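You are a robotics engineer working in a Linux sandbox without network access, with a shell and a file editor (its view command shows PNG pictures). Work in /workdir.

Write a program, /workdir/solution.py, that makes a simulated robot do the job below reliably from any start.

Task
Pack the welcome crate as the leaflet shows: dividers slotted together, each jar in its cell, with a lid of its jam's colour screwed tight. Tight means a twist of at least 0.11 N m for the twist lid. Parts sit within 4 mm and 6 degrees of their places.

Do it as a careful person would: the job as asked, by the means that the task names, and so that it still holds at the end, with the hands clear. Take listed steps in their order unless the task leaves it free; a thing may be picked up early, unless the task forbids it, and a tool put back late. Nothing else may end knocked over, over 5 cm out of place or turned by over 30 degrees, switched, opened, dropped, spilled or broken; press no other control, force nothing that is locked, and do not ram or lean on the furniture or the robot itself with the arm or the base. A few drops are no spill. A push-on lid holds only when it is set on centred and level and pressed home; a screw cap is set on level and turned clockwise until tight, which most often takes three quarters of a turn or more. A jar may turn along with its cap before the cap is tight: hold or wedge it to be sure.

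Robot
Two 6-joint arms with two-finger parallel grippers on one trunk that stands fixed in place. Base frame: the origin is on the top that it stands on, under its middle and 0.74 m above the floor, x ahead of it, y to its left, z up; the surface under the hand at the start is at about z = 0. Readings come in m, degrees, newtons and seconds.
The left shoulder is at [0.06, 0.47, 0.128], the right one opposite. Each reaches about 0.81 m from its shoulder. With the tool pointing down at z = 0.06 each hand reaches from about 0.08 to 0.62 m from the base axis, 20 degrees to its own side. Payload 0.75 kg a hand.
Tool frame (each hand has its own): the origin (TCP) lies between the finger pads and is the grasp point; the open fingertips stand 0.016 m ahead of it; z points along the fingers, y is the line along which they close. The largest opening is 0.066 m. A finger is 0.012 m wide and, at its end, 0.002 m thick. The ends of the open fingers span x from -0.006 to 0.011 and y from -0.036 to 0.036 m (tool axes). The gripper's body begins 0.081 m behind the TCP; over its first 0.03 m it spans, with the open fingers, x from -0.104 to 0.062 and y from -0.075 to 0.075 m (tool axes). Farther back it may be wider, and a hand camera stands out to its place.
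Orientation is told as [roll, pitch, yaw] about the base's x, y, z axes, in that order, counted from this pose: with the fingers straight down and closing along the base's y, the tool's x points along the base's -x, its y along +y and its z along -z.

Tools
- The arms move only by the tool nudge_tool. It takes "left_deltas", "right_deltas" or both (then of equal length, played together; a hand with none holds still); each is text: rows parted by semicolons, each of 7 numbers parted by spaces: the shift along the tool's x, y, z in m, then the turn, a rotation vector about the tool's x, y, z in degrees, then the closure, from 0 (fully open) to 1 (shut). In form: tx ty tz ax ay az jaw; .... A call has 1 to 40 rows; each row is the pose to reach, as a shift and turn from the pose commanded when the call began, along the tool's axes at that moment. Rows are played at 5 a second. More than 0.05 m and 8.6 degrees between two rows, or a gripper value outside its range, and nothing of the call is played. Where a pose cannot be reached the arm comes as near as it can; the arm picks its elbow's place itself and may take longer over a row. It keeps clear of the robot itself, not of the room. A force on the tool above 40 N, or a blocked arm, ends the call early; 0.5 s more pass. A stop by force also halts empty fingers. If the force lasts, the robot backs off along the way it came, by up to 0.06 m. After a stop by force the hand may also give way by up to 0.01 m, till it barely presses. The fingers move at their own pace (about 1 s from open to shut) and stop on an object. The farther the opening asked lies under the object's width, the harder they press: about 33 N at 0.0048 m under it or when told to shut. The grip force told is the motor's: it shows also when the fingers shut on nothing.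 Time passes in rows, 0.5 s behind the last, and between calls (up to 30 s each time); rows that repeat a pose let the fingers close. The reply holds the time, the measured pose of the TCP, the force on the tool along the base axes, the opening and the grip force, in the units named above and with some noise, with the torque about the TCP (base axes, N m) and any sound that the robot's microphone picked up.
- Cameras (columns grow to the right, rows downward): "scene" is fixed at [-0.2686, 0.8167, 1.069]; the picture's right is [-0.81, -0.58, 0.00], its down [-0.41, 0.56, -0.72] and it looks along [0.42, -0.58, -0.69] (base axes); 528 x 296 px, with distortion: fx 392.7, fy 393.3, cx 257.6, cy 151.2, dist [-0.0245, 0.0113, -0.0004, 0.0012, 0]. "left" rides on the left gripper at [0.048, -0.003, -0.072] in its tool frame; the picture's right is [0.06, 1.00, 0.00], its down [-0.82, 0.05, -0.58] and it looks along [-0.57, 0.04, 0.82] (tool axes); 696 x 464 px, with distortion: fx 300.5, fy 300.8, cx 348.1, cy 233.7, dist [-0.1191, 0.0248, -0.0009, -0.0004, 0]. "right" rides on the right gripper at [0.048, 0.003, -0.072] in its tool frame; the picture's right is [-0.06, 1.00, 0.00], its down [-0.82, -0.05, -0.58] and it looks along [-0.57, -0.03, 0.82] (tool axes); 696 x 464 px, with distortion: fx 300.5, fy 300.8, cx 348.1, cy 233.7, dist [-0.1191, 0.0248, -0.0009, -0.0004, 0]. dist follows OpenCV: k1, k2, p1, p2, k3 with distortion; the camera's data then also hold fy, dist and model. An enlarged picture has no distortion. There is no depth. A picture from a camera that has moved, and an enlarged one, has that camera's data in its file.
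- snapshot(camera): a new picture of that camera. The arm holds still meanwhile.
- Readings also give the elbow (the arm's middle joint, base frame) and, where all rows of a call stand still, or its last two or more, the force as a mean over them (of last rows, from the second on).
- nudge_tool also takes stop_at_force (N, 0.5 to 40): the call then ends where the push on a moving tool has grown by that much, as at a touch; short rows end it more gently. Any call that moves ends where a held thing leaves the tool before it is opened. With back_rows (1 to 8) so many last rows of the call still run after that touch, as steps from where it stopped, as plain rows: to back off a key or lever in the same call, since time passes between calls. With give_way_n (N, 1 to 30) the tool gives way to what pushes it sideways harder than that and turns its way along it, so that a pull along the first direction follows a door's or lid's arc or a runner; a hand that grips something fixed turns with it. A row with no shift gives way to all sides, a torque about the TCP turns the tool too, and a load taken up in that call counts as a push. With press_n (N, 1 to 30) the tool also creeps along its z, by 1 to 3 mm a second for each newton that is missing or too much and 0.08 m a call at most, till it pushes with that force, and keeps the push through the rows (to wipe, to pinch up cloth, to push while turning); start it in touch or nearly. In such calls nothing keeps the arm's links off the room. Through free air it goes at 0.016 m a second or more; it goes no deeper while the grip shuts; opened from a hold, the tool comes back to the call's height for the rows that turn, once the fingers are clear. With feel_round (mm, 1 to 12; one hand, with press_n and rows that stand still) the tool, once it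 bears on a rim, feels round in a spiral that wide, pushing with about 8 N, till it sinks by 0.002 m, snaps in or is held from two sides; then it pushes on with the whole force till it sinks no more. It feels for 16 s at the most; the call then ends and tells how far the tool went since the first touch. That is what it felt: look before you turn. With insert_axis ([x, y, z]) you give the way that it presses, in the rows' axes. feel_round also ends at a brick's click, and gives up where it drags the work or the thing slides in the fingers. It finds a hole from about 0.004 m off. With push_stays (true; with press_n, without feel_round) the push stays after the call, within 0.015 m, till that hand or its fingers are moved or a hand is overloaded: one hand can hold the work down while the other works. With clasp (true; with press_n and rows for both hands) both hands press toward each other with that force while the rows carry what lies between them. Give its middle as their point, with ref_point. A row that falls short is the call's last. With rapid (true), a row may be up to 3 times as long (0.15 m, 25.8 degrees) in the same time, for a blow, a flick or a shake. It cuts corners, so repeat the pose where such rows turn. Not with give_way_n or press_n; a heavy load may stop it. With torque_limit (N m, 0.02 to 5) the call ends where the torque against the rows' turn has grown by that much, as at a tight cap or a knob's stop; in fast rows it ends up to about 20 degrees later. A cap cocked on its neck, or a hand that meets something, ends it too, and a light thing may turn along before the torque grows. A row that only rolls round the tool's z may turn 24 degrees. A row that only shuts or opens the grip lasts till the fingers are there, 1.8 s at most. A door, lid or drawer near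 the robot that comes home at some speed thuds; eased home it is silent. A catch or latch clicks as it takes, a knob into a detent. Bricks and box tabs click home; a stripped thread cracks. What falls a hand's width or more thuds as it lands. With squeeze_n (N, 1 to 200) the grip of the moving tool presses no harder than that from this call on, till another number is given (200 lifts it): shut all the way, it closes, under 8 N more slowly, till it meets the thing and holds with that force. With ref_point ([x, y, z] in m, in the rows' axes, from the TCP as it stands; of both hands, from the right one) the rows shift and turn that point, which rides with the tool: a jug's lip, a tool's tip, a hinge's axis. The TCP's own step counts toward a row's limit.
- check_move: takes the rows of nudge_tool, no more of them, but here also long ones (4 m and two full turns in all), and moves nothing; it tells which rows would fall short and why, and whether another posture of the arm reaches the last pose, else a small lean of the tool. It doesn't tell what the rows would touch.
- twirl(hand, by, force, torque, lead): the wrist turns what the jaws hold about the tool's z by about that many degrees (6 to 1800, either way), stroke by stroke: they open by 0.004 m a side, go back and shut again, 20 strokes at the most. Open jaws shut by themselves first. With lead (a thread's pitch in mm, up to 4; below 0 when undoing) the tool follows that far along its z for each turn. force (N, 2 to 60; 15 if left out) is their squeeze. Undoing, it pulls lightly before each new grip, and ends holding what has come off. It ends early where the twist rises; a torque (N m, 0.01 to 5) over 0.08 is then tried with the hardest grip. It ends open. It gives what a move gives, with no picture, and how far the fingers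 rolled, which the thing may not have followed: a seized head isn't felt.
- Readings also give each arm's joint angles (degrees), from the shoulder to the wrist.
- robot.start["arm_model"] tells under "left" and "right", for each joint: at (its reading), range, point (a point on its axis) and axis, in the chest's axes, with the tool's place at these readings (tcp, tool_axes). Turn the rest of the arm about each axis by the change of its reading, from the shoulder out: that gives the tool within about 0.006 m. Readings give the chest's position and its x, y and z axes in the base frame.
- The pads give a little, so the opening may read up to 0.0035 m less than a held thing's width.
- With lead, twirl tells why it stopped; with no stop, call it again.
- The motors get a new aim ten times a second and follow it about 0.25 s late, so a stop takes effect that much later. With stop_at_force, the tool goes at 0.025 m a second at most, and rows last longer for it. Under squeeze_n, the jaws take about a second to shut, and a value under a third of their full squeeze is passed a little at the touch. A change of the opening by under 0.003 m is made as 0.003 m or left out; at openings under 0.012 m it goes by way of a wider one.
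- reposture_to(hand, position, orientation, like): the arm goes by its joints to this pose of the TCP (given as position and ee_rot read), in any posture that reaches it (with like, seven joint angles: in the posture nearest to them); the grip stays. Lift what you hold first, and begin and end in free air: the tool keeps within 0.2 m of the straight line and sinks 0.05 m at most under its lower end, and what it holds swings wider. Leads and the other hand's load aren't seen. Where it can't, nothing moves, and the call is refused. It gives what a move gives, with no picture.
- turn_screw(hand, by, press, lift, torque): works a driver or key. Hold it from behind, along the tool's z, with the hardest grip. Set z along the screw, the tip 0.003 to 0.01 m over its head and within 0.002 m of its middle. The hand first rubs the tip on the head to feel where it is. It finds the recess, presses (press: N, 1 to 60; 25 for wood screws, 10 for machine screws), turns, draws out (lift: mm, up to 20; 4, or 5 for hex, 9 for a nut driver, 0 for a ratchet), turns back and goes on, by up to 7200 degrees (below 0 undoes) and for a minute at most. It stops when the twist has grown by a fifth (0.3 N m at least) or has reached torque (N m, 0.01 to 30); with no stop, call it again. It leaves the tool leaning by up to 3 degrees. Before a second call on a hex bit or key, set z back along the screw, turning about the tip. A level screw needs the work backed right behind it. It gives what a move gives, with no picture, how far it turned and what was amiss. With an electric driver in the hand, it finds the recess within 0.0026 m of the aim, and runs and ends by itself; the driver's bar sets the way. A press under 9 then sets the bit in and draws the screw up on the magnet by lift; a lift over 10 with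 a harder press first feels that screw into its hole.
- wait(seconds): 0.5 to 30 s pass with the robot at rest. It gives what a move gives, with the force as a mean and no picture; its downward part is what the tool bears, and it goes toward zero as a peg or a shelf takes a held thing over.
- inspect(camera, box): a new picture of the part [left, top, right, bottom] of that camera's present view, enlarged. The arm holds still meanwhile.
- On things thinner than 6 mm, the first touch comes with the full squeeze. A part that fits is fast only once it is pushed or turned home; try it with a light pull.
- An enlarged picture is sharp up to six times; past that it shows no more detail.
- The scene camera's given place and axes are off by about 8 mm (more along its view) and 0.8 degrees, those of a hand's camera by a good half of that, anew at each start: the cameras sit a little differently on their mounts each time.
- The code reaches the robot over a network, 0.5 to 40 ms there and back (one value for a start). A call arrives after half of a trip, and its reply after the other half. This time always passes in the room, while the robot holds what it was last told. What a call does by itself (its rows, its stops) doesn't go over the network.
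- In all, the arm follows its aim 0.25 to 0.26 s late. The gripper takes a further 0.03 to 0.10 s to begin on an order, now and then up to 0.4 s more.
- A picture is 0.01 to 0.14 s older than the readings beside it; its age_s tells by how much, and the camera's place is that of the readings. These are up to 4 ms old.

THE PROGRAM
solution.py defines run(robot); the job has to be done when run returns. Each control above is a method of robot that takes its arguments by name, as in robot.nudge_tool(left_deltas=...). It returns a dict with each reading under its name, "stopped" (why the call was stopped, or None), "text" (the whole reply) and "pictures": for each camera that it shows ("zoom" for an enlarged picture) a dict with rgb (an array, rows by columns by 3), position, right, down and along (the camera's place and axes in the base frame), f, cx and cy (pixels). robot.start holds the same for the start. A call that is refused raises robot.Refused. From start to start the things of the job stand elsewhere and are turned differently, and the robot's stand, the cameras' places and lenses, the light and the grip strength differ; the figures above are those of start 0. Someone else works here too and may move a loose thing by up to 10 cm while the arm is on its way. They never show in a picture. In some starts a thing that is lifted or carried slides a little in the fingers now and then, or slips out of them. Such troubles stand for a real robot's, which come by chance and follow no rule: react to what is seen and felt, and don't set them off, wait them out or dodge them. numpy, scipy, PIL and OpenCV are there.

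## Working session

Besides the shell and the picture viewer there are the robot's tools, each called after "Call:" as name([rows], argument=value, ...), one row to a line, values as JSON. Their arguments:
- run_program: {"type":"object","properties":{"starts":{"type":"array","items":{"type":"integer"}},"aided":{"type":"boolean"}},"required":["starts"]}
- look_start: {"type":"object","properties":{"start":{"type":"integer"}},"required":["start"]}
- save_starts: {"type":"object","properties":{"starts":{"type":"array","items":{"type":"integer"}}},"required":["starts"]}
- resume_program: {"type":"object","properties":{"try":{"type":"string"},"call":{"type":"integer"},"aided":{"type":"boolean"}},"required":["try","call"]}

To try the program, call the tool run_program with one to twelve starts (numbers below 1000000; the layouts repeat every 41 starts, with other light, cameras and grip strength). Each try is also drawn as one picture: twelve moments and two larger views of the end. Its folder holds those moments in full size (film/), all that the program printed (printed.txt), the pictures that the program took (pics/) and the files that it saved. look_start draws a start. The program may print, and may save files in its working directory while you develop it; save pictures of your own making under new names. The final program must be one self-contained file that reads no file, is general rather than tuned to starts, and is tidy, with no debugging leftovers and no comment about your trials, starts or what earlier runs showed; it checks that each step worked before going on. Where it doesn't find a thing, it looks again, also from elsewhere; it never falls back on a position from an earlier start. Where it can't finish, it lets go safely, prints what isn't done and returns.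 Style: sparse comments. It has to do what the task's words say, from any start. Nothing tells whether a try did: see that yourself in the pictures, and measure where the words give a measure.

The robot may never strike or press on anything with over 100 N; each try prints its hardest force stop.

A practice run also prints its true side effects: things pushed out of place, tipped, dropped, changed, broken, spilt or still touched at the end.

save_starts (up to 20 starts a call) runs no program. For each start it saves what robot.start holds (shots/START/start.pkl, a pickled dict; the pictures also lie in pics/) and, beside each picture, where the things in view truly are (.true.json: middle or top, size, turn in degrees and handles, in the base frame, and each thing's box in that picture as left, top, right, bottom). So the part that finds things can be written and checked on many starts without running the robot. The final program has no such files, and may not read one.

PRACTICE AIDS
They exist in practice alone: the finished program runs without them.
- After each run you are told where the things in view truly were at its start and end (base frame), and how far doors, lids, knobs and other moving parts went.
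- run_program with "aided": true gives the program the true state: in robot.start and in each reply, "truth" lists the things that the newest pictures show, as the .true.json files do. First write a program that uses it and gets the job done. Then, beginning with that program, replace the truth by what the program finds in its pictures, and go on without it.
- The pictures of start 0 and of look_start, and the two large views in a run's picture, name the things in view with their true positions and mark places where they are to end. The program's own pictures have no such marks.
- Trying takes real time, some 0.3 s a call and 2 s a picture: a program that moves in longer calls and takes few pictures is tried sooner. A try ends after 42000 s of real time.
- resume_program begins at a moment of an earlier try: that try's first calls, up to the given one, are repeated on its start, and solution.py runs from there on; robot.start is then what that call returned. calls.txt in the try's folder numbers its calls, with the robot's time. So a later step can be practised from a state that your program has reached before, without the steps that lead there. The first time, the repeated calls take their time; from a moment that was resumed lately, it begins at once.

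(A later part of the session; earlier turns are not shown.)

Call:
resume_program(try="013_start17", call=254, aided=true)

```text
start 17: the program crashed; ended at 363 s after 25 calls; force stops 0; side effects: none; picture: runs/014_start17/film.png
truly, at the start (base frame, m): welcome crate middle [0.274, -0.009, 0.023], turned 84.0 degrees; long divider middle [0.467, -0.348, 0.027], turned -51.0 degrees; short divider middle [0.436, -0.373, 0.027], turned -51.0 degrees; short divider middle [0.405, -0.398, 0.027], turned -51.0 degrees; small damson jam jar middle [0.115, -0.035, 0.033], turned 171.0 degrees; small damson jam jar middle [0.127, 0.047, 0.033], turned 165.0 degrees; small gooseberry jam jar middle [0.45, 0.195, 0.033], turned 19.0 degrees; small gooseberry jam jar middle [0.429, 0.316, 0.033], turned -154.0 degrees; small marmalade jar middle [0.313, 0.321, 0.033], turned -87.0 degrees; small marmalade jar middle [0.174, 0.305, 0.033], turned -174.0 degrees; twist lid middle [0.329, -0.255, 0.006], turned -160.0 degrees; twist lid middle [0.686, -0.328, 0.006], turned 63.0 degrees; twist lid middle [0.124, -0.346, 0.006], turned -5.0 degrees; twist lid middle [0.361, -0.509, 0.006], turned 61.0 degrees; twist lid middle [0.411, -0.139, 0.006], turned 76.0 degrees; twist lid middle [0.422, -0.21, 0.006], turned -84.0 degrees
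truly, at the end (base frame, m): welcome crate middle [0.274, -0.007, 0.023], turned 84.0 degrees; long divider middle [0.274, -0.008, 0.025], turned 84.0 degrees; short divider middle [0.278, 0.023, 0.025], turned -6.0 degrees; short divider middle [0.271, -0.039, 0.025], turned -7.0 degrees; small damson jam jar middle [0.115, -0.035, 0.033], turned 171.0 degrees; small damson jam jar middle [0.127, 0.047, 0.033], turned 165.0 degrees; small gooseberry jam jar middle [0.306, -0.011, 0.039], turned -17.0 degrees; small gooseberry jam jar middle [0.244, -0.005, 0.039], turned 151.0 degrees; small marmalade jar middle [0.313, 0.321, 0.033], turned -87.0 degrees; small marmalade jar middle [0.25, 0.058, 0.039], turned 180.0 degrees; twist lid middle [0.329, -0.255, 0.006], turned -160.0 degrees; twist lid middle [0.124, -0.346, 0.006], turned -5.0 degrees; twist lid middle [0.361, -0.509, 0.006], turned 61.0 degrees; twist lid middle [0.411, -0.139, 0.006], turned 76.0 degrees; twist lid middle [0.422, -0.21, 0.006], turned -84.0 degrees; divider stand middle [0.434, -0.374, 0.01], turned -52.0 degrees
Traceback (most recent call last):
  File "solution.py", line 1259, in run
    try: _inner(_T)
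         ~~~~~~^^^^
  File "solution.py", line 1219, in run
    w=restore(robot); lid(w,'gooseberry',(0,-.031),'own'); lid(w,'gooseberry',(0,.031),'twirl'); w.park(w.arms[1])
                      ~~~^^^^^^^^^^^^^^^^^^^^^^^^^^^^^^^^
  File "solution.py", line 1199, in lid
    crate=w.world.of('crate')[0]; t=min(w.world.of('lid',colour),key=lambda t:norm(t.place-w.arms[1].shoulder)); a,G=pick_round(w,t,.007,.062,200,w.arms[1:])
                                                                                                                     ~~~~~~~~~~^^^^^^^^^^^^^^^^^^^^^^^^^^^^^^
  File "solution.py", line 1181, in pick_round
    s=Sighting(v,t.shape,a.hand@inverse(G),np.array([4*MM]*3+[5*DEG]*3),4*MM); d=difference(s.pose,a.hand@inverse(G)); note('in hand',s.agrees,s.seen,d[:3]*1e3,d[3:]/DEG,s.doubt*[1e3,1e3,1e3,57,57,57])
                                                                                                                                                                          ^^^^^^^
AttributeError: 'Sighting' object has no attribute 'doubt'
```

```bash
cd /workdir && ls runs | tail -2; cat runs/014*/notes.txt | grep -vE '^(left|right|chest|clock)' | cut -c1-420
```

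```text
013_start17
014_start17
[0] choose right -8.095005212577476 -0.008640255192627351
[4] locate lid 0.00 0.71 1.00 [-0.39 -0.99  0.7 ] [ 0.02 -0.01 -0.  ] doubt [0.11 0.29 2.55]
[17] down False [  0.59   1.11 -53.85] hand [ 120.64 -343.93   72.85] w 62.0 gf 0.0 F [-0.9 -3.1  7.9] T [-0.33  0.21 -0.01] None None
[21] gripped hand [ 120.08 -345.88  121.24] w 0.0 gf 23.0 F [-0.5  3.6 -8.4] T [ 0.31 -0.22  0.02] None None
[25] lifted hand [ 118.63 -347.29  235.18] w 0.0 gf 24.0 F [ 1.8 -2.6 -7.6] T [ 0.36 -0.09  0.06] None None
[25] Traceback (most recent call last):
  File "solution.py", line 1259, in run
    try: _inner(_T)
         ~~~~~~^^^^
  File "solution.py", line 1219, in run
    w=restore(robot); lid(w,'gooseberry',(0,-.031),'own'); lid(w,'gooseberry',(0,.031),'twirl'); w.park(w.arms[1])
                      ~~~^^^^^^^^^^^^^^^^^^^^^^^^^^^^^^^^
  File "solution.py", line 1199, in lid
    crate=w.world.of('crate')[0]; t=min(w.world.of('lid',colour),key=lambda t:norm(t.place-w.arms[1].shoulder)); a,G=pick_round(w,t,.007,.062,200,w.arms[1:])
                                                                                                                     ~~~~~~~~~~^^^^^^^^^^^^^^^^^^^^^^^^^^^^^^
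  File "solution.py", line 1181, in pick_round
    s=Sighting(v,t.shape,a.hand@inverse(G),np.array([4*MM]*3+[5*DEG]*3),4*MM); d=difference(s.pose,a.hand@inverse(G)); note('in hand',s.agrees,s.seen,d[:3]*1e3,d[3:]/DEG,s.doubt*[1e3,1e3,1e3,57,57,57])
                                                                                                                                                                          ^^^^^^^
AttributeError: 'Sighting' object has no attribute 'doubt'
```

```bash
cd /workdir; ls src dev runs; wc -l src/*
```

```text
dev:
a1.py
a2.py
a3.py
a4.py
a5.py
a6.py
a7.py
a8.py
base.py
build.py
c1.py
c2.py
c3.py
d1.py
d2.py
d3.py
d4.py
d5.py
d6.py
d7.py
e1.py
e10.py
e2.py
e3.py
e4.py
e5.py
e6.py
e7.py
e8.py
e9.py
kin.py
lib.py
mont.py
trace.py
truth.py
v1.py
v2.py
vis0.py
x0.py
x1.py

runs:
002_start1
004_start15
005_start15
006_start1
007_start1
007_start26
008_start1
008_start5
009_start1
010_start10
010_start12
010_start17
010_start2
010_start24
010_start30
010_start36
010_start8
011_start0
011_start17
012_start0
012_start17
013_start0
013_start17
014_start17

src:
00_head.py
10_arm.py
20_view.py
30_shapes.py
40_finding.py
50_world.py
55_room.py
60_worker.py
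  107 src/00_head.py
  248 src/10_arm.py
  119 src/20_view.py
  154 src/30_shapes.py
  168 src/40_finding.py
  104 src/50_world.py
   95 src/55_room.py
  115 src/60_worker.py
 1110 total
```

```bash
cd /workdir; cat src/00_head.py src/10_arm.py src/20_view.py
```

```text
"""Pack the welcome crate: dividers, jars by colour, then lids screwed tight.

The hand cameras calibrate the arms on the things they see, and every grasp and
insertion is aimed from a fresh picture and checked afterwards.
"""
from itertools import product

import cv2
import numpy as np
from scipy.spatial.transform import Rotation

MM = 1e-3
DEG = np.pi / 180
EX, EY, EZ = np.eye(3)


# ---------------------------------------------------------------- geometry

def turn(vector):
    return cv2.Rodrigues(np.asarray(vector, float))[0]


def turn_vector(R):
    axis = np.array([R[2, 1] - R[1, 2], R[0, 2] - R[2, 0], R[1, 0] - R[0, 1]]) / 2
    sine, cosine = norm(axis), (np.trace(R) - 1) / 2
    if cosine < -0.9:
        return Rotation.from_matrix(R).as_rotvec()
    return axis * (np.arctan2(sine, cosine) / sine if sine > 1e-12 else 1)


def rx(a):
    c, s = np.cos(a), np.sin(a)
    return np.array([[1, 0, 0], [0, c, -s], [0, s, c]])


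def ry(a):
    c, s = np.cos(a), np.sin(a)
    return np.array([[c, 0, s], [0, 1, 0], [-s, 0, c]])


def rz(a):
    c, s = np.cos(a), np.sin(a)
    return np.array([[c, -s, 0], [s, c, 0], [0, 0, 1]])


def pose(p=(0, 0, 0), R=np.eye(3)):
    T = np.eye(4)
    T[:3, :3], T[:3, 3] = R, p
    return T


def flat(x, y, yaw=0.0, z=0.0):
    return pose((x, y, z), rz(yaw))


def inverse(T):
    return pose(-T[:3, :3].T @ T[:3, 3], T[:3, :3].T)


def apply(T, points):
    return np.asarray(points) @ T[:3, :3].T + T[:3, 3]


def shifted(T, step):
    return pose(T[:3, 3] + step, T[:3, :3])


def raised(T, height):
    return shifted(T, EZ * height)


def nudged(T, twist):
    """T shifted by twist[:3] and turned about its own origin by twist[3:]."""
    return pose(T[:3, 3] + twist[:3], turn(twist[3:]) @ T[:3, :3])


def difference(A, B):
    """The twist that takes B to A."""
    return np.r_[A[:3, 3] - B[:3, 3], turn_vector(A[:3, :3] @ B[:3, :3].T)]


def wrap(angle, period=2 * np.pi):
    return (angle + period / 2) % period - period / 2


def yaw_of(T):
    return np.arctan2(T[1, 0] - T[0, 1], T[0, 0] + T[1, 1])


def tilt_of(T):
    return np.arccos(np.clip(T[2, 2], -1, 1))


def norm(v):
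    return np.linalg.norm(v, axis=-1)


def unit(v):
    return v / (norm(v)[..., None] + 1e-12)


def apart(A, B):
    return norm(A[:2, 3] - B[:2, 3])


def corners(low, high):
    return np.array(list(product(*zip(low, high))), float)


# ---------------------------------------------------------------- arms

UPPER_ARM, UPPER_BEND = np.hypot(0.05955, 0.3), np.arctan2(0.05955, 0.3)
FOREARM, HAND = 0.3, 0.1998
TOOL = np.array([[0, 0, 1.], [0, 1, 0], [-1, 0, 0]])
DOWN = np.diag([-1., 1, -1])
JOINT_LOW = np.array([-170, -98, 24, -120, 12, -168]) * DEG
JOINT_HIGH = np.array([170, 66, 172, 120, 121, 168]) * DEG
STIFFNESS = np.array([80, 130, 225, 65, 72, 12.])
STILL = np.array([.04, .06, .05, .1, .1, .1]) * DEG
OPEN = 0.066
TIP = 0.016

# Calibration of an arm: joint offsets, sag of shoulder and elbow, shift of the base,
# and the camera's shift and turn on the hand.
OFFSET, SAG, BASE, MOUNT = slice(0, 6), slice(6, 8), slice(8, 11), slice(11, 17)
CALIBRATION_SPREAD = np.r_[np.array([1, .4, .5, 3, 1.5, 3, .4, .6]) * DEG, [1 * MM, 1 * MM, 0.6 * MM],
                           [5 * MM] * 3, [0.4 * DEG] * 3]


class Trouble(Exception):
    """A step did not work out."""


def hand_down(yaw, lean=0.0):
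    """Tool axes with the fingers down, leaning by a turn about their closing line."""
    return rz(yaw) @ ry(-lean) @ DOWN


def line(start, goal, step=0.025):
    twist = difference(goal, start)
    count = int(max(norm(twist[:3]) / step, norm(twist[3:]) / (6 * DEG)) + 0.98)
    return [nudged(start, twist * k / count) for k in range(1, count + 1)] or [goal]


def yaw_and_swing(R):
    yaw = yaw_of(R @ DOWN)
    return yaw, turn_vector(rz(-yaw) @ R @ DOWN)


class Arm:
    """One arm. Poses are true ones; joint angles are as the motors read them."""

    def __init__(self, link, name):
        self.link, self.name = link, name
        self.side = 1 if name == "right" else -1
        self.shoulder = np.add(link.start["arm_model"][name]["point"][1],
                               link.start["chest position"])
        self.calibration = np.zeros(len(CALIBRATION_SPREAD))
        self.mount = inverse(self.reading()) @ camera_pose(link.start["pictures"][name])
        self.aim = None
        self.jaw = 0.0
        self.load, self.carried = 0.0, np.zeros((0, 3))

    def chain(self, q):
        heading = rz(q[0])
        elbow = self.shoulder + heading @ ry(q[1] + UPPER_BEND)[:, 2] * UPPER_ARM
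        forearm = heading @ ry(q[1] + q[2] - np.pi / 2)
        wrist = elbow + forearm[:, 0] * FOREARM
        R = forearm @ rx(q[3]) @ ry(q[4]) @ rx(q[5]) @ TOOL
        return elbow, wrist, pose(wrist + R[:, 2] * HAND, R)

    def forward(self, q):
        return self.chain(q)[2]

    def backward(self, T):
        w = T[:3, 3] - T[:3, 2] * HAND - self.shoulder
        heading, r = np.arctan2(w[1], w[0]), np.hypot(w[0], w[1])
        d = np.hypot(r, w[2])
        c = np.clip((UPPER_ARM ** 2 + d * d - FOREARM ** 2) / (2 * UPPER_ARM * d), -1, 1)
        upper = np.pi / 2 - np.arctan2(w[2], r) - np.arccos(c)
        pitch = np.arctan2(UPPER_ARM * np.cos(upper) - w[2], r - UPPER_ARM * np.sin(upper))
        M = (rz(heading) @ ry(pitch)).T @ T[:3, :3] @ TOOL.T
        return np.array([heading, upper - UPPER_BEND, pitch + np.pi / 2 - upper + UPPER_BEND,
                         np.arctan2(M[1, 0], -M[2, 0]), np.arccos(np.clip(M[0, 0], -1, 1)),
                         np.arctan2(M[0, 1], M[0, 2])])

    def jacobian(self, q):
        T = self.forward(q)
        return np.array([difference(self.forward(q + d), T) / 1e-6 for d in np.eye(6) * 1e-6]).T

    def joint_error(self, q, calibration):
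        fore = np.sin(q[1] + q[2])
        upper = np.sin(q[1] + UPPER_BEND)
        error = calibration[OFFSET].copy()
        error[1:3] += calibration[SAG] * [0.55 * upper + 0.45 * fore - 0.7, fore - 0.9]
        return error

    def hand_at(self, q, calibration=None):
        c = self.calibration if calibration is None else calibration
        return shifted(self.forward(q + self.joint_error(q, c)), c[BASE])

    def camera_on_hand(self, calibration=None):
        return nudged(self.mount, (self.calibration if calibration is None else calibration)[MOUNT])

    def camera_at(self, q, calibration=None):
        return self.hand_at(q, calibration) @ self.camera_on_hand(calibration)

    def camera_slope(self, q):
        """How the camera's pose at q follows each entry of the calibration."""
        camera = self.camera_at(q)
        return np.array([difference(self.camera_at(q, self.calibration + d), camera) / 1e-6
                         for d in np.eye(len(self.calibration)) * 1e-6]).T

    def joints_for(self, T):
        q = self.backward(shifted(T, -self.calibration[BASE]))
        return q - self.joint_error(q, self.calibration)

    def margin(self, T):
        """The least angle that any joint has left at T; negative when out of reach."""
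        q = self.joints_for(T)
        return min((q - JOINT_LOW).min(), (JOINT_HIGH - q).min())

    def heading(self, point):
        return np.arctan2(point[1] - self.shoulder[1], point[0] - self.shoulder[0])

    def value(self, key):
        return self.link.last[f"{self.name}_{key}"]

    def reading(self):
        R = Rotation.from_euler("xyz", self.value("ee_rot"), degrees=True).as_matrix()
        return pose(self.value("position"), R @ DOWN)

    @property
    def q(self):
        return self.backward(self.reading())

    @property
    def hand(self):
        return self.hand_at(self.q)

    @property
    def width(self):
        return self.value("grip_width")

    def yield_under(self, q, force):
        """How far the joints' aims must lead for the hand to push with this force."""
        return self.jacobian(q)[:3].T @ force / STIFFNESS

    def aim_for(self, q, step, force=None):
        """The aim that brings the joints to q against friction, after the given step."""
        reach = norm((self.forward(q)[:3, 3] - self.shoulder)[:2])
        rising = np.array([-.15, .15, -.15, -.25, -.25, -.2]) * DEG
        falling = np.array([.17, .3 + 4.8 * reach, .8, .25, .25, .25]) * DEG
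        aim = q - (rising + falling) / 2 + (falling - rising) / 2 * np.tanh(step / STILL / 2)
        force = EZ * self.load + (0 if force is None else force)
        return aim + self.yield_under(q, force) if force.any() else aim

    def resync(self, T=None):
        """Go by the joints to a pose in free air, which makes the commanded pose known."""
        q = self.q if T is None else self.joints_for(T)
        aim = self.forward(self.aim_for(q, q - self.q))
        like = np.insert(self.backward(aim) / DEG * [self.side, 1, 1, self.side, 1, self.side], 2, 0)
        angles = Rotation.from_matrix(aim[:3, :3] @ DOWN).as_euler("xyz", degrees=True)
        self.link.call("reposture_to", hand=self.name, position=aim[:3, 3].tolist(),
                       orientation=angles.tolist(), like=like.tolist())
        self.aim = aim

    def play(self, aims, **options):
        """Send the joints through these aims, a row for each. False if that was cut short."""
        poses, before = [], self.backward(self.aim)
        for aim in aims:
            step = difference(self.forward(aim), self.forward(before))
            count = int(max(norm(step[:3]) / 0.044, norm(step[3:]) / (7.8 * DEG))) + 1
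            poses += [self.forward(before + (aim - before) * k / count) for k in range(1, count + 1)]
            before = aim
        for first in range(0, len(poses), 40):
            steps = [inverse(self.aim) @ T for T in poses[first:first + 40]]
            rows = [[*S[:3, 3], *turn_vector(S[:3, :3]) / DEG, self.jaw] for S in steps]
            text = ";".join(" ".join(f"{x:.6f}" for x in row) for row in rows)
            reply = self.link.call("nudge_tool", **{f"{self.name}_deltas": text}, **options)
            self.aim = poses[first + len(steps) - 1]
            if reply["stopped"]:
                self.aim = self.forward(self.aim_for(self.q, np.zeros(6)))
                return False
        return True

    def follow(self, poses, force=None, **options):
        aims, before = [], self.q
        for T in poses:
            q = self.joints_for(T)
            aims.append(self.aim_for(q, q - before, force))
            before = q
        return self.play(aims, **options)

    def arc(self, start, goal):
        """Poses from start to goal, swinging round the shoulder."""
        def polar(T):
            heading = self.heading(T[:3, 3])
            yaw, swing = yaw_and_swing(T[:3, :3])
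            roll = self.joints_for(T)[5]
            return np.r_[heading, norm((T[:3, 3] - self.shoulder)[:2]), T[2, 3],
                         wrap(yaw - heading + roll) - roll, swing]
        a, b = polar(start), polar(goal)
        d = np.abs(b - a)
        count = int(max(np.hypot(d[0] * max(a[1], b[1]), norm(d[1:3])) / 0.03,
                        (abs(b[0] + b[3] - a[0] - a[3]) + norm(d[4:])) / (7 * DEG),
                        d[3] / (10 * DEG))) + 1
        poses = []
        for t in np.arange(1, count + 3) / (count + 2):
            v = a + (b - a) * (0.6 * t + 0.2 * (1 - np.cos(np.pi * t)))
            place = self.shoulder * [1, 1, 0] + rz(v[0]) @ [v[1], 0, v[2]]
            poses.append(pose(place, rz(v[0] + v[3]) @ turn(v[4:]) @ DOWN))
        return poses

    def settle(self, goal, across=0.6 * MM, upright=1.0 * MM, tries=7):
        """Correct until the hand is at goal. True if it got there."""
        for _ in range(tries):
            error = difference(goal, self.hand)
            if norm(error[:2]) < across and abs(error[2]) < upright and norm(error[3:]) < 0.5 * DEG:
                return True
            if not self.follow([goal]):
                break
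        return False

    def grip(self, opening, **options):
        """Open or shut the fingers, the hand resting where it is."""
        self.jaw = float(np.clip(1 - opening / OPEN, 0, 1))
        self.play([self.aim_for(self.q, np.zeros(6))] * 5, **options)
        for _ in range(4):
            before = self.width
            self.link.call("wait", seconds=0.5)
            if abs(self.width - before) < 0.3 * MM:
                break


class Link:
    """The robot, with its latest readings kept."""

    def __init__(self, robot):
        self.robot, self.start, self.last = robot, robot.start, robot.start

    def call(self, name, **arguments):
        try:
            reply = getattr(self.robot, name)(**arguments)
        except self.robot.Refused as refusal:
            raise Trouble(f"{name} was refused: {refusal}") from None
        if "left_position" in reply:
            self.last = reply
        return reply


def camera_pose(picture):
    axes = np.array([picture["right"], picture["down"], picture["along"]], float).T
    u, _, v = np.linalg.svd(axes)
    return pose(picture["position"], u @ v)


# ---------------------------------------------------------------- pictures

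# Cross sections of a finger: z, x from, x to, and y from, y to beyond the half opening.
FINGER = np.array([[16, -1.7, 8.35, 0, 2.3], [0, -6.9, 11.3, 1.5, 9.5], [-20, -20, 15, 3, 21],
                   [-38, -27, 23, 4, 28], [-50, -30, 30, 5, 32], [-62, -29, 28, 5, 32],
                   [-80, -25, 24, 5, 32]]) * MM


# Hue from, hue to, least saturation, least brightness, and a typical colour.
COLOURS = {"table": (195, 235, .2, .12, (60, 100, 150)),
           "damson": (245, 315, .3, .08, (125, 60, 175)),
           "gooseberry": (56, 172, .26, .12, (50, 150, 70)),
           "marmalade": (8, 46, .45, .3, (225, 125, 40)),
           "wood": (12, 52, .14, .18, (190, 160, 110)),
           "brown": (8, 34, .35, .13, (130, 80, 40))}
JAMS = ("damson", "gooseberry", "marmalade")


def ramp(x, middle, width):
    return np.clip((x - middle) / width + 0.5, 0, 1)


def finger_sections(opening):
    return np.array([[[(x, side * (opening / 2 + y), z) for x in (x0, x1) for y in (y0, y1)]
                      for z, x0, x1, y0, y1 in FINGER] for side in (1, -1)])


class View:
    """A picture with its camera. A hand camera's pose follows its arm's calibration."""

    def __init__(self, picture, arm=None):
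        self.picture, self.rgb = picture, np.ascontiguousarray(picture["rgb"])
        self.size = np.array(self.rgb.shape[1::-1])
        self.focal = np.array([picture["f"], picture.get("fy", picture["f"])], float)
        self.centre = np.array([picture["cx"], picture["cy"]], float)
        self.dist = np.array(picture.get("dist", [0] * 5), float)
        self.arm, self.camera = arm, camera_pose(picture)
        self.smooth = cv2.GaussianBlur(self.rgb.astype(np.float32), (0, 0), 0.7)
        self.open = np.ones(self.rgb.shape[:2], np.uint8)
        self.hsv = cv2.cvtColor(self.smooth / 255, cv2.COLOR_RGB2HSV)
        if arm:
            self.q, self.opening, self.carried = arm.q, arm.width, arm.carried
            self.refresh()

    def refresh(self):
        self.camera = self.arm.camera_at(self.q)
        self.hand = self.arm.hand_at(self.q)
        hidden = np.zeros_like(self.open)
        for finger in finger_sections(self.opening):
            for k in range(len(finger) - 1):
                self.fill(hidden, apply(self.hand, finger[k:k + 2].reshape(-1, 3)))
        for side in (1, -1):
            base = corners((-0.02, self.opening / 2 + 0.012, -0.08), (0.017, self.opening / 2 + 0.056, -0.042))
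            self.fill(hidden, apply(self.hand, base * [1, side, 1]))
        self.open = 1 - cv2.dilate(hidden, np.ones((7, 7), np.uint8))
        if len(self.carried):
            self.fill(hidden, apply(self.hand, self.carried))
        self.clear = self.open * (1 - cv2.dilate(hidden, np.ones((25, 25), np.uint8))) if len(self.carried) else self.open

    @property
    def eye(self):
        return self.camera[:3, 3]

    def pixels(self, points):
        c = (np.asarray(points) - self.eye) @ self.camera[:3, :3]
        n = c[..., :2] / np.maximum(c[..., 2:], 1e-3)
        x, y = n[..., 0], n[..., 1]
        r2 = np.minimum(x * x + y * y, 4)
        k1, k2, p1, p2, k3 = self.dist
        skew = np.stack([2 * p1 * x * y + p2 * (r2 + 2 * x * x),
                         p1 * (r2 + 2 * y * y) + 2 * p2 * x * y], -1)
        return (n * (1 + r2 * (k1 + r2 * (k2 + r2 * k3)))[..., None] + skew) * self.focal + self.centre

    def rays(self, pixels):
        n = ((np.asarray(pixels, float) - self.centre) / self.focal).reshape(-1, 1, 2)
        n = cv2.undistortPointsIter(n, np.eye(3), self.dist, None, None, (3, 30, 1e-9))[:, 0]
        return np.c_[n, np.ones(len(n))] @ self.camera[:3, :3].T

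    def on_plane(self, pixels, z):
        d = self.rays(pixels)
        return self.eye + d * ((z - self.eye[2]) / np.minimum(d[:, 2], -1e-3))[:, None]

    def at(self, image, pixels):
        """The image at these pixels, zero outside."""
        q = np.clip(pixels, -1e4, 1e4).astype(np.float32)
        grid = q.reshape(-1, q.shape[-2], 2)
        values = cv2.remap(image, grid, None, cv2.INTER_LINEAR)
        return values.reshape(q.shape[:-1] + image.shape[2:])

    def shows(self, points, mask=None):
        return self.at(self.open if mask is None else mask, self.pixels(points)) > 0

    def fill(self, image, points, value=1):
        hull = cv2.convexHull(np.clip(self.pixels(points) * 16, -1e6, 1e6).astype(np.int32))
        return cv2.fillConvexPoly(image, hull, value, shift=4)

    def likeness(self, name, pixels=None):
        """How well the picture has the named look, from 0 to 1."""
        hsv = self.hsv if pixels is None else self.at(self.hsv, pixels)
        hue, saturation, value = np.moveaxis(hsv, -1, 0)
        if name == "glass":
            return ramp(-saturation, -0.36, 0.2) * ramp(value, 0.3, 0.15)
        if name.startswith("not "):
            return 1 - self.likeness(name[4:], pixels)
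        low, high, least, darkest, _ = COLOURS[name]
        return (ramp(hue, low, 6) * ramp(-hue, -high, 6) * ramp(saturation, least, 0.12)
                * ramp(value, darkest, 0.08))

    def contrast(self, name, pixels):
        """A measure, linear in the picture, that steps up where the named thing begins."""
        rgb = self.at(self.smooth, pixels)
        if name == "rim":
            return -rgb.min(-1)
        if name == "dark":
            return -rgb.mean(-1)
        table, colour = unit(np.array(COLOURS["table"][4])), np.array(COLOURS[name][4])
        return rgb @ unit(colour - table * (colour @ table))
```

```bash
cd /workdir; cat src/30_shapes.py src/40_finding.py
```

```text
# ---------------------------------------------------------------- shapes

CRATE_HALF, CRATE_HEIGHT, WALL, FLOOR = np.array([98, 67]) * MM, 46 * MM, 8 * MM, 6 * MM
PITCH = 62 * MM
LONG, SHORT, THICK, DIVIDER_HEIGHT = 179 * MM, 117 * MM, 6 * MM, 38 * MM
RACK_PITCH, RACK_FLOOR, RACK_TOP = 40 * MM, 8 * MM, 19 * MM
JAR_RADIUS, JAR_HEIGHT, NECK = 26 * MM, 66 * MM, 21 * MM
MOUTH, JAM = np.array([18.75, 65.7]) * MM, np.array([19.8, 54]) * MM
LID_RADIUS, LID_HEIGHT = 24.3 * MM, 12 * MM


def ring(radius, z, count=48):
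    """Points on a level circle, with the directions along it."""
    a = np.arange(count) * 2 * np.pi / count
    c, s, zero = np.cos(a), np.sin(a), np.zeros(count)
    return np.c_[radius * c, radius * s, zero + z], np.c_[-s, c, zero]


def segment(a, b, step):
    a, b = np.asarray(a, float), np.asarray(b, float)
    count = max(int(norm(b - a) / step), 4)
    t = (np.arange(count)[:, None] + 1) / (count + 1)
    return a + (b - a) * t, np.tile(unit(b - a), (count, 1))


def joined(parts):
    return [np.concatenate(arrays) for arrays in zip(*parts)]


def box_edges(low, high, step):
    c = corners(low, high)
    return joined(segment(c[i], c[i | bit], step) for i in range(8) for bit in (1, 2, 4) if not i & bit)


def silhouette(points, along, hull, eye):
    """The edge points that bound a convex body as seen from eye, with their outward directions."""
    normal = unit(np.cross(along, points - eye))
    side = normal @ (hull - eye).T
    low, high = side.min(1), side.max(1)
    keep = np.minimum(-low, high) < 0.03 * MM
    return points[keep], along[keep], (normal * np.sign(-low - high)[:, None])[keep]


def through_box(eye, points, low, high):
    """Where the lines from eye (at 0) to the points (at 1) enter a box; inf where they miss it."""
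    d = points - eye + 1e-12
    a, b = (low - eye) / d, (high - eye) / d
    enter, leave = np.minimum(a, b).max(-1), np.maximum(a, b).min(-1)
    return np.where(enter < leave, enter, np.inf)


def level_with(eye, points, z):
    return eye + (points - eye) * ((z - eye[2]) / (points[:, 2] - eye[2]))[:, None]


class Shape:
    """How a kind of thing looks.

    Its outline has `colour` inward and `ground` outward of it (mm); `edge` names the contrast
    across it. It is searched for on the plane z = `level`, in steps of `grain`, and has to
    score `least`. It looks the same again after a turn by `period`, or any turn if that is 0.
    """

    def confirmed(self, view, T):
        return True


class Lid(Shape):
    kind, ground, level, size, grain, period = "lid", "table", 8 * MM, 45 * MM, 1 * MM, 0
    inward, outward, least = (2, 5, 10, 16), (3, 5, 7), 0.7
    low, high = np.array([[-20, -20, 0], [20, 20, 12]]) * MM

    def __init__(self, colour):
        self.colour = self.edge = colour
        self.edges = joined(ring(r * MM, z * MM) for r, z in ((24.3, 0.3), (24, 11.2), (23.1, 12)))

    def outline(self, eye):
        return silhouette(*self.edges, self.edges[0], eye)


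class Jar(Shape):
    """An open jar, known by the patch of jam inside its bright rim."""
    kind, ground, level, size, grain, period = "jar", "glass", 62 * MM, 35 * MM, 1 * MM, 0
    inward, outward, least, edge = (1.5, 4, 8), (1, 2), 0.4, "rim"
    low, high = np.array([[-22, -22, 0], [22, 22, 66]]) * MM

    def __init__(self, colour):
        self.colour = colour

    def outline(self, eye):
        parts = []
        for circle, (radius, z) in ((MOUTH, JAM), (JAM, MOUTH)):
            points, along = ring(*circle, 64)
            keep = norm(level_with(eye, points, z)[:, :2]) < radius
            parts.append((points[keep], along[keep], np.cross(along, EZ)[keep]))
        return joined(parts)

    def confirmed(self, view, T):
        jam, rim, beyond = (apply(T, ring(r * MM, z * MM)[0]) for r, z in ((8, 59), (19.9, 66), (27, 66)))
        shown = view.shows(rim) & view.shows(beyond)
        jam, rim, beyond = (view.contrast("rim", view.pixels(p))[shown] for p in (jam, rim, beyond))
        return shown.sum() > 12 and np.median(jam - rim) > 35 and np.median(beyond - rim) > 10


class Crate(Shape):
    kind, ground, level, size, grain, period = "crate", "not wood", 30 * MM, 170 * MM, 3 * MM, np.pi
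    inward, outward, least, colour, edge = (4, 9, 18), (5, 10, 15), 0.45, "wood", "wood"
    low, high = np.r_[-CRATE_HALF, 0], np.r_[CRATE_HALF, CRATE_HEIGHT]

    def __init__(self):
        self.edges = box_edges(self.low, self.high, 4 * MM)

    def outline(self, eye):
        return silhouette(*self.edges, corners(self.low, self.high), eye)


class Rack(Shape):
    """The stand with the dividers that are still in it; the long one is at +y."""
    kind, ground, level, size, grain, period = "rack", "not brown", 40 * MM, 150 * MM, 2 * MM, 2 * np.pi
    inward, outward, least, colour, edge = (2, 4), (4, 7), 0.5, "brown", "brown"
    low, high = np.array([[-60, -45, 0], [60, 45, 46]]) * MM

    def __init__(self):
        self.holds = {1: LONG, 0: SHORT, -1: SHORT}

    def boxes(self):
        return [(np.array([-length / 2, slot * RACK_PITCH - THICK / 2, RACK_TOP]),
                 np.array([length / 2, slot * RACK_PITCH + THICK / 2, RACK_FLOOR + DIVIDER_HEIGHT]))
                for slot, length in self.holds.items()]

    def outline(self, eye):
        points, along, out = joined(silhouette(*box_edges(*box, 3 * MM), corners(*box), eye)
                                    for box in self.boxes())
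        keep = points[:, 2] > RACK_TOP + 2 * MM
        for box in self.boxes():
            keep &= np.isinf(through_box(eye, points + out * 2 * MM, *box))
        return points[keep], along[keep], out[keep]


class Fingers(Shape):
    """The ends of the open fingers, in the tool frame."""
    kind, edge, period = "fingers", "dark", 2 * np.pi

    def outline(self, eye):
        parts = []
        for finger in finger_sections(OPEN):
            tip, above = finger[:2]
            for a, b in ((tip[0], tip[2]), (tip[3], above[3]), (tip[0], above[0])):
                points, along = segment(a, b, 1 * MM)
                normal = unit(np.cross(along, points - eye))
                parts.append((points, along, normal * np.sign(normal @ (a - finger[:2].mean((0, 1))))[:, None]))
        return joined(parts)


# ---------------------------------------------------------------- finding things

STANDING = np.array([10 * MM, 10 * MM, 6 * MM, 2 * DEG, 2 * DEG, 6 * DEG])
SIGHTING_FLOOR = np.array([.25 * MM] * 3 + [.12 * DEG] * 3 + [0.4])
PIXEL_NOISE = 0.7


class Sighting:
    """A shape fitted to the edges of one picture, starting from a guess with some spread."""

    def __init__(self, view, shape, guess, spread, reach, start=None, clear=None):
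        self.shape, self.arm, self.q = shape, view.arm, view.q
        self.pose = guess if start is None else start
        self.seen = self.agrees = 0.0
        scale = view.focal[0] / norm(guess[:3, 3] - view.eye)
        reach = max(reach * scale, 3)
        mask = view.open if clear is None else view.open & clear
        for reach in [*np.geomspace(reach, 2.5, int(np.log2(reach)) + 1), 2.5]:
            if not self.find_edges(view, reach, mask):
                self.agrees = 0.0
                return
            for _ in range(3):
                J, miss = self.misses(view)
                weight = 1 / (1 + (miss / max(0.6, reach / 4)) ** 2) / PIXEL_NOISE ** 2
                pull = difference(self.pose, guess) / spread ** 2
                normal = J.T @ (J * weight[:, None]) + np.diag(spread ** -2.0)
                self.pose = nudged(self.pose, -np.linalg.solve(normal, J.T @ (weight * miss) + pull))
        J, miss = self.misses(view)
        self.agrees = np.sum(np.abs(miss) < max(1.0, 0.5 * MM * scale)) / self.tried
        self.doubt = np.sqrt(np.diag(np.linalg.inv(normal)))
        self.relative = inverse(view.camera) @ self.pose
        R = np.linalg.qr(np.c_[J, np.ones(len(J)), miss] * np.sqrt(weight)[:, None], "r")[:7]
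        noise = np.linalg.cholesky(np.eye(7) + R[:, :7] * SIGHTING_FLOOR ** 2 @ R[:, :7].T)
        R = np.linalg.solve(noise, R)
        self.gain, self.rest = R[:, :6], R[:, 7]

    def find_edges(self, view, reach, mask):
        points, along, out = self.shape.outline(apply(inverse(self.pose), view.eye))
        if len(points) < 10:
            return False
        at, ahead, outside = (view.pixels(apply(self.pose, points + d * 1e-4)) for d in (0, along, out))
        tangent = unit(ahead - at)
        normal = tangent[:, ::-1] * [-1, 1]
        normal *= np.sign((normal * (outside - at)).sum(1))[:, None]
        steps = np.arange(-reach - 1, reach + 1.01, 0.5)
        lines = at[:, None] + normal[:, None] * steps[:, None]
        visible = view.at(mask, lines) > 0
        profile = sum(view.contrast(self.shape.edge, lines + tangent[:, None] * d) for d in (-1.2, 0, 1.2)) / 3
        fall = (profile[:, :-4] - profile[:, 4:]) * (visible[:, :-4] & visible[:, 4:])
        steps = steps[2:-2]
        best = np.clip((fall * (1 - 0.4 * (steps / reach) ** 2)).argmax(1), 1, len(steps) - 2)
        rows = np.arange(len(at))
        a, b, c = (fall[rows, best + k] for k in (-1, 0, 1))
        offset = steps[best] + 0.25 * np.clip((c - a) / np.maximum(2 * b - a - c, 1e-6), -2, 2)
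        shown = visible[rows, best] & visible[rows, best + 4] & visible[:, len(steps) // 2 + 2]
        self.tried, self.seen = shown.sum(), shown.mean()
        if self.tried < 10:
            return False
        good = shown & (b > max(4, 0.25 * np.median(b[shown])))
        self.points, self.normal = points[good], normal[good]
        self.edges = (at + normal * offset[:, None])[good]
        return good.sum() >= 10

    def misses(self, view):
        """How far the outline lies outside the edges found, and how that follows the pose."""
        points = apply(self.pose, self.points)
        at = view.pixels(points + np.r_[[np.zeros(3)], np.eye(3) * 1e-5][:, None])
        miss = ((at - self.edges) * self.normal).sum(-1)
        slope = (miss[1:] - miss[0]).T / 1e-5
        return np.c_[slope, np.cross(points - self.pose[:3, 3], slope)], miss[0]

    def covers(self, view, point):
        eye, point = apply(inverse(self.pose), [view.eye, point])
        return np.isfinite(through_box(eye, point, self.shape.low, self.shape.high))


def match(view, shape, centre, radius, yaws):
    """The best place of a standing shape near centre, by the colours on both sides of its outline."""
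    inner, outer = int(shape.size / shape.grain), int((shape.size + radius) / shape.grain)
    y, x = np.mgrid[-outer:outer + 1, -outer:outer + 1] * shape.grain
    pixels = view.pixels(np.stack([x + centre[0], y + centre[1], 0 * x + shape.level], -1))
    shown = view.at(view.open, pixels) > 0
    maps = [np.where(shown, view.likeness(name, pixels), 0.3).astype(np.float32)
            for name in (shape.colour, shape.ground)]
    best = 0.0, flat(*centre[:2])
    for yaw in yaws:
        eye = apply(inverse(flat(*centre[:2], yaw)), view.eye)
        points, _, out = shape.outline(eye)
        if len(points) < 10:
            continue
        on, off = (level_with(eye, p, shape.level) @ rz(yaw).T for p in (points, points + out * MM))
        score = 1
        for image, depths in zip(maps, (-np.array(shape.inward), np.array(shape.outward))):
            spots = (on + (off - on) * depths[:, None, None]).reshape(-1, 3) / shape.grain
            spots = np.clip(np.round(spots).astype(int) + inner, 0, 2 * inner)
            kernel = np.zeros((2 * inner + 1,) * 2, np.float32)
            np.add.at(kernel, (spots[:, 1], spots[:, 0]), 1 / len(spots))
            score = score * cv2.matchTemplate(image, kernel, cv2.TM_CCORR)
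        _, top, _, spot = cv2.minMaxLoc(score)
        if top > best[0]:
            best = top, flat(*(centre[:2] + (np.array(spot) - outer + inner) * shape.grain), yaw)
    return best


def in_range(view, point, farthest=0.52, steepest=58 * DEG):
    d = view.eye - point
    return (norm(d) < farthest) & (d[..., 2] > norm(d) * np.cos(steepest))


def round_patches(view, shape):
    """The middles of patches that have a round thing's colour and about its size."""
    depth = cv2.distanceTransform((view.likeness(shape.colour) > 0.5) * view.open, cv2.DIST_L2, 5)
    rows, columns = np.nonzero((depth > 4) & (depth >= cv2.dilate(depth, np.ones((15, 15)))))
    found = []
    if len(rows):
        for point, radius in zip(view.on_plane(np.c_[columns, rows], shape.level), depth[rows, columns]):
            radius *= (point - view.eye) @ view.camera[:3, 2] / view.focal[0]
            if 6 * MM < radius < 36 * MM and in_range(view, point) and all(norm(point - p) > 12 * MM for p in found):
                found.append(point)
    return found


def large_patches(view, shape):
    mask = cv2.morphologyEx((view.likeness(shape.colour) > 0.5) * view.open, cv2.MORPH_CLOSE, np.ones((21, 21)))
    _, _, stats, middles = cv2.connectedComponentsWithStats(mask)
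    found = []
    for area, point in zip(stats[1:, 4], view.on_plane(middles, shape.level)[1:]):
        area = area * ((point - view.eye) @ view.camera[:3, 2] / view.focal[0]) ** 2
        if area > (shape.size / 5) ** 2 and in_range(view, point, 0.58, 62 * DEG):
            found.append(point)
    return found


def on_table(view, T, radius):
    around = apply(flat(*T[:2, 3]), ring(radius, 0)[0])
    shown = view.shows(around)
    return shown.sum() > 8 and view.likeness("table", view.pixels(around))[shown].mean() > 0.3


def sight(view, shape, known=()):
    """Every thing of this shape that the picture shows on the table, besides the known sightings."""
    found = []
    for point in large_patches(view, shape) if shape.period else round_patches(view, shape):
        if any(s.covers(view, point) for s in known):
            continue
        if shape.period:
            score, T = match(view, shape, point, 0.075, np.arange(0, shape.period, 7.5 * DEG))
            if score > 0.3:
                score, T = match(view, shape, T[:2, 3], 0.02, yaw_of(T) + np.arange(-6, 7, 2) * DEG)
        else:
            score, T = match(view, shape, point, 0.012, [0])
        if score < shape.least or not on_table(view, T, shape.size * 0.9 if shape.period else 0.045):
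            continue
        sighting = Sighting(view, shape, T, STANDING, 3 * shape.grain)
        sighting.score = score
        if sighting.agrees > 0.65 and sighting.seen > 0.5 and shape.confirmed(view, sighting.pose):
            found.append(sighting)
    found.sort(key=lambda s: -s.score * s.agrees)
    return [s for k, s in enumerate(found) if all(apart(s.pose, t.pose) > 0.04 for t in found[:k])]


def sight_all(view, shapes):
    found = []
    for shape in shapes:
        found += sight(view, shape, found)
    return found
```

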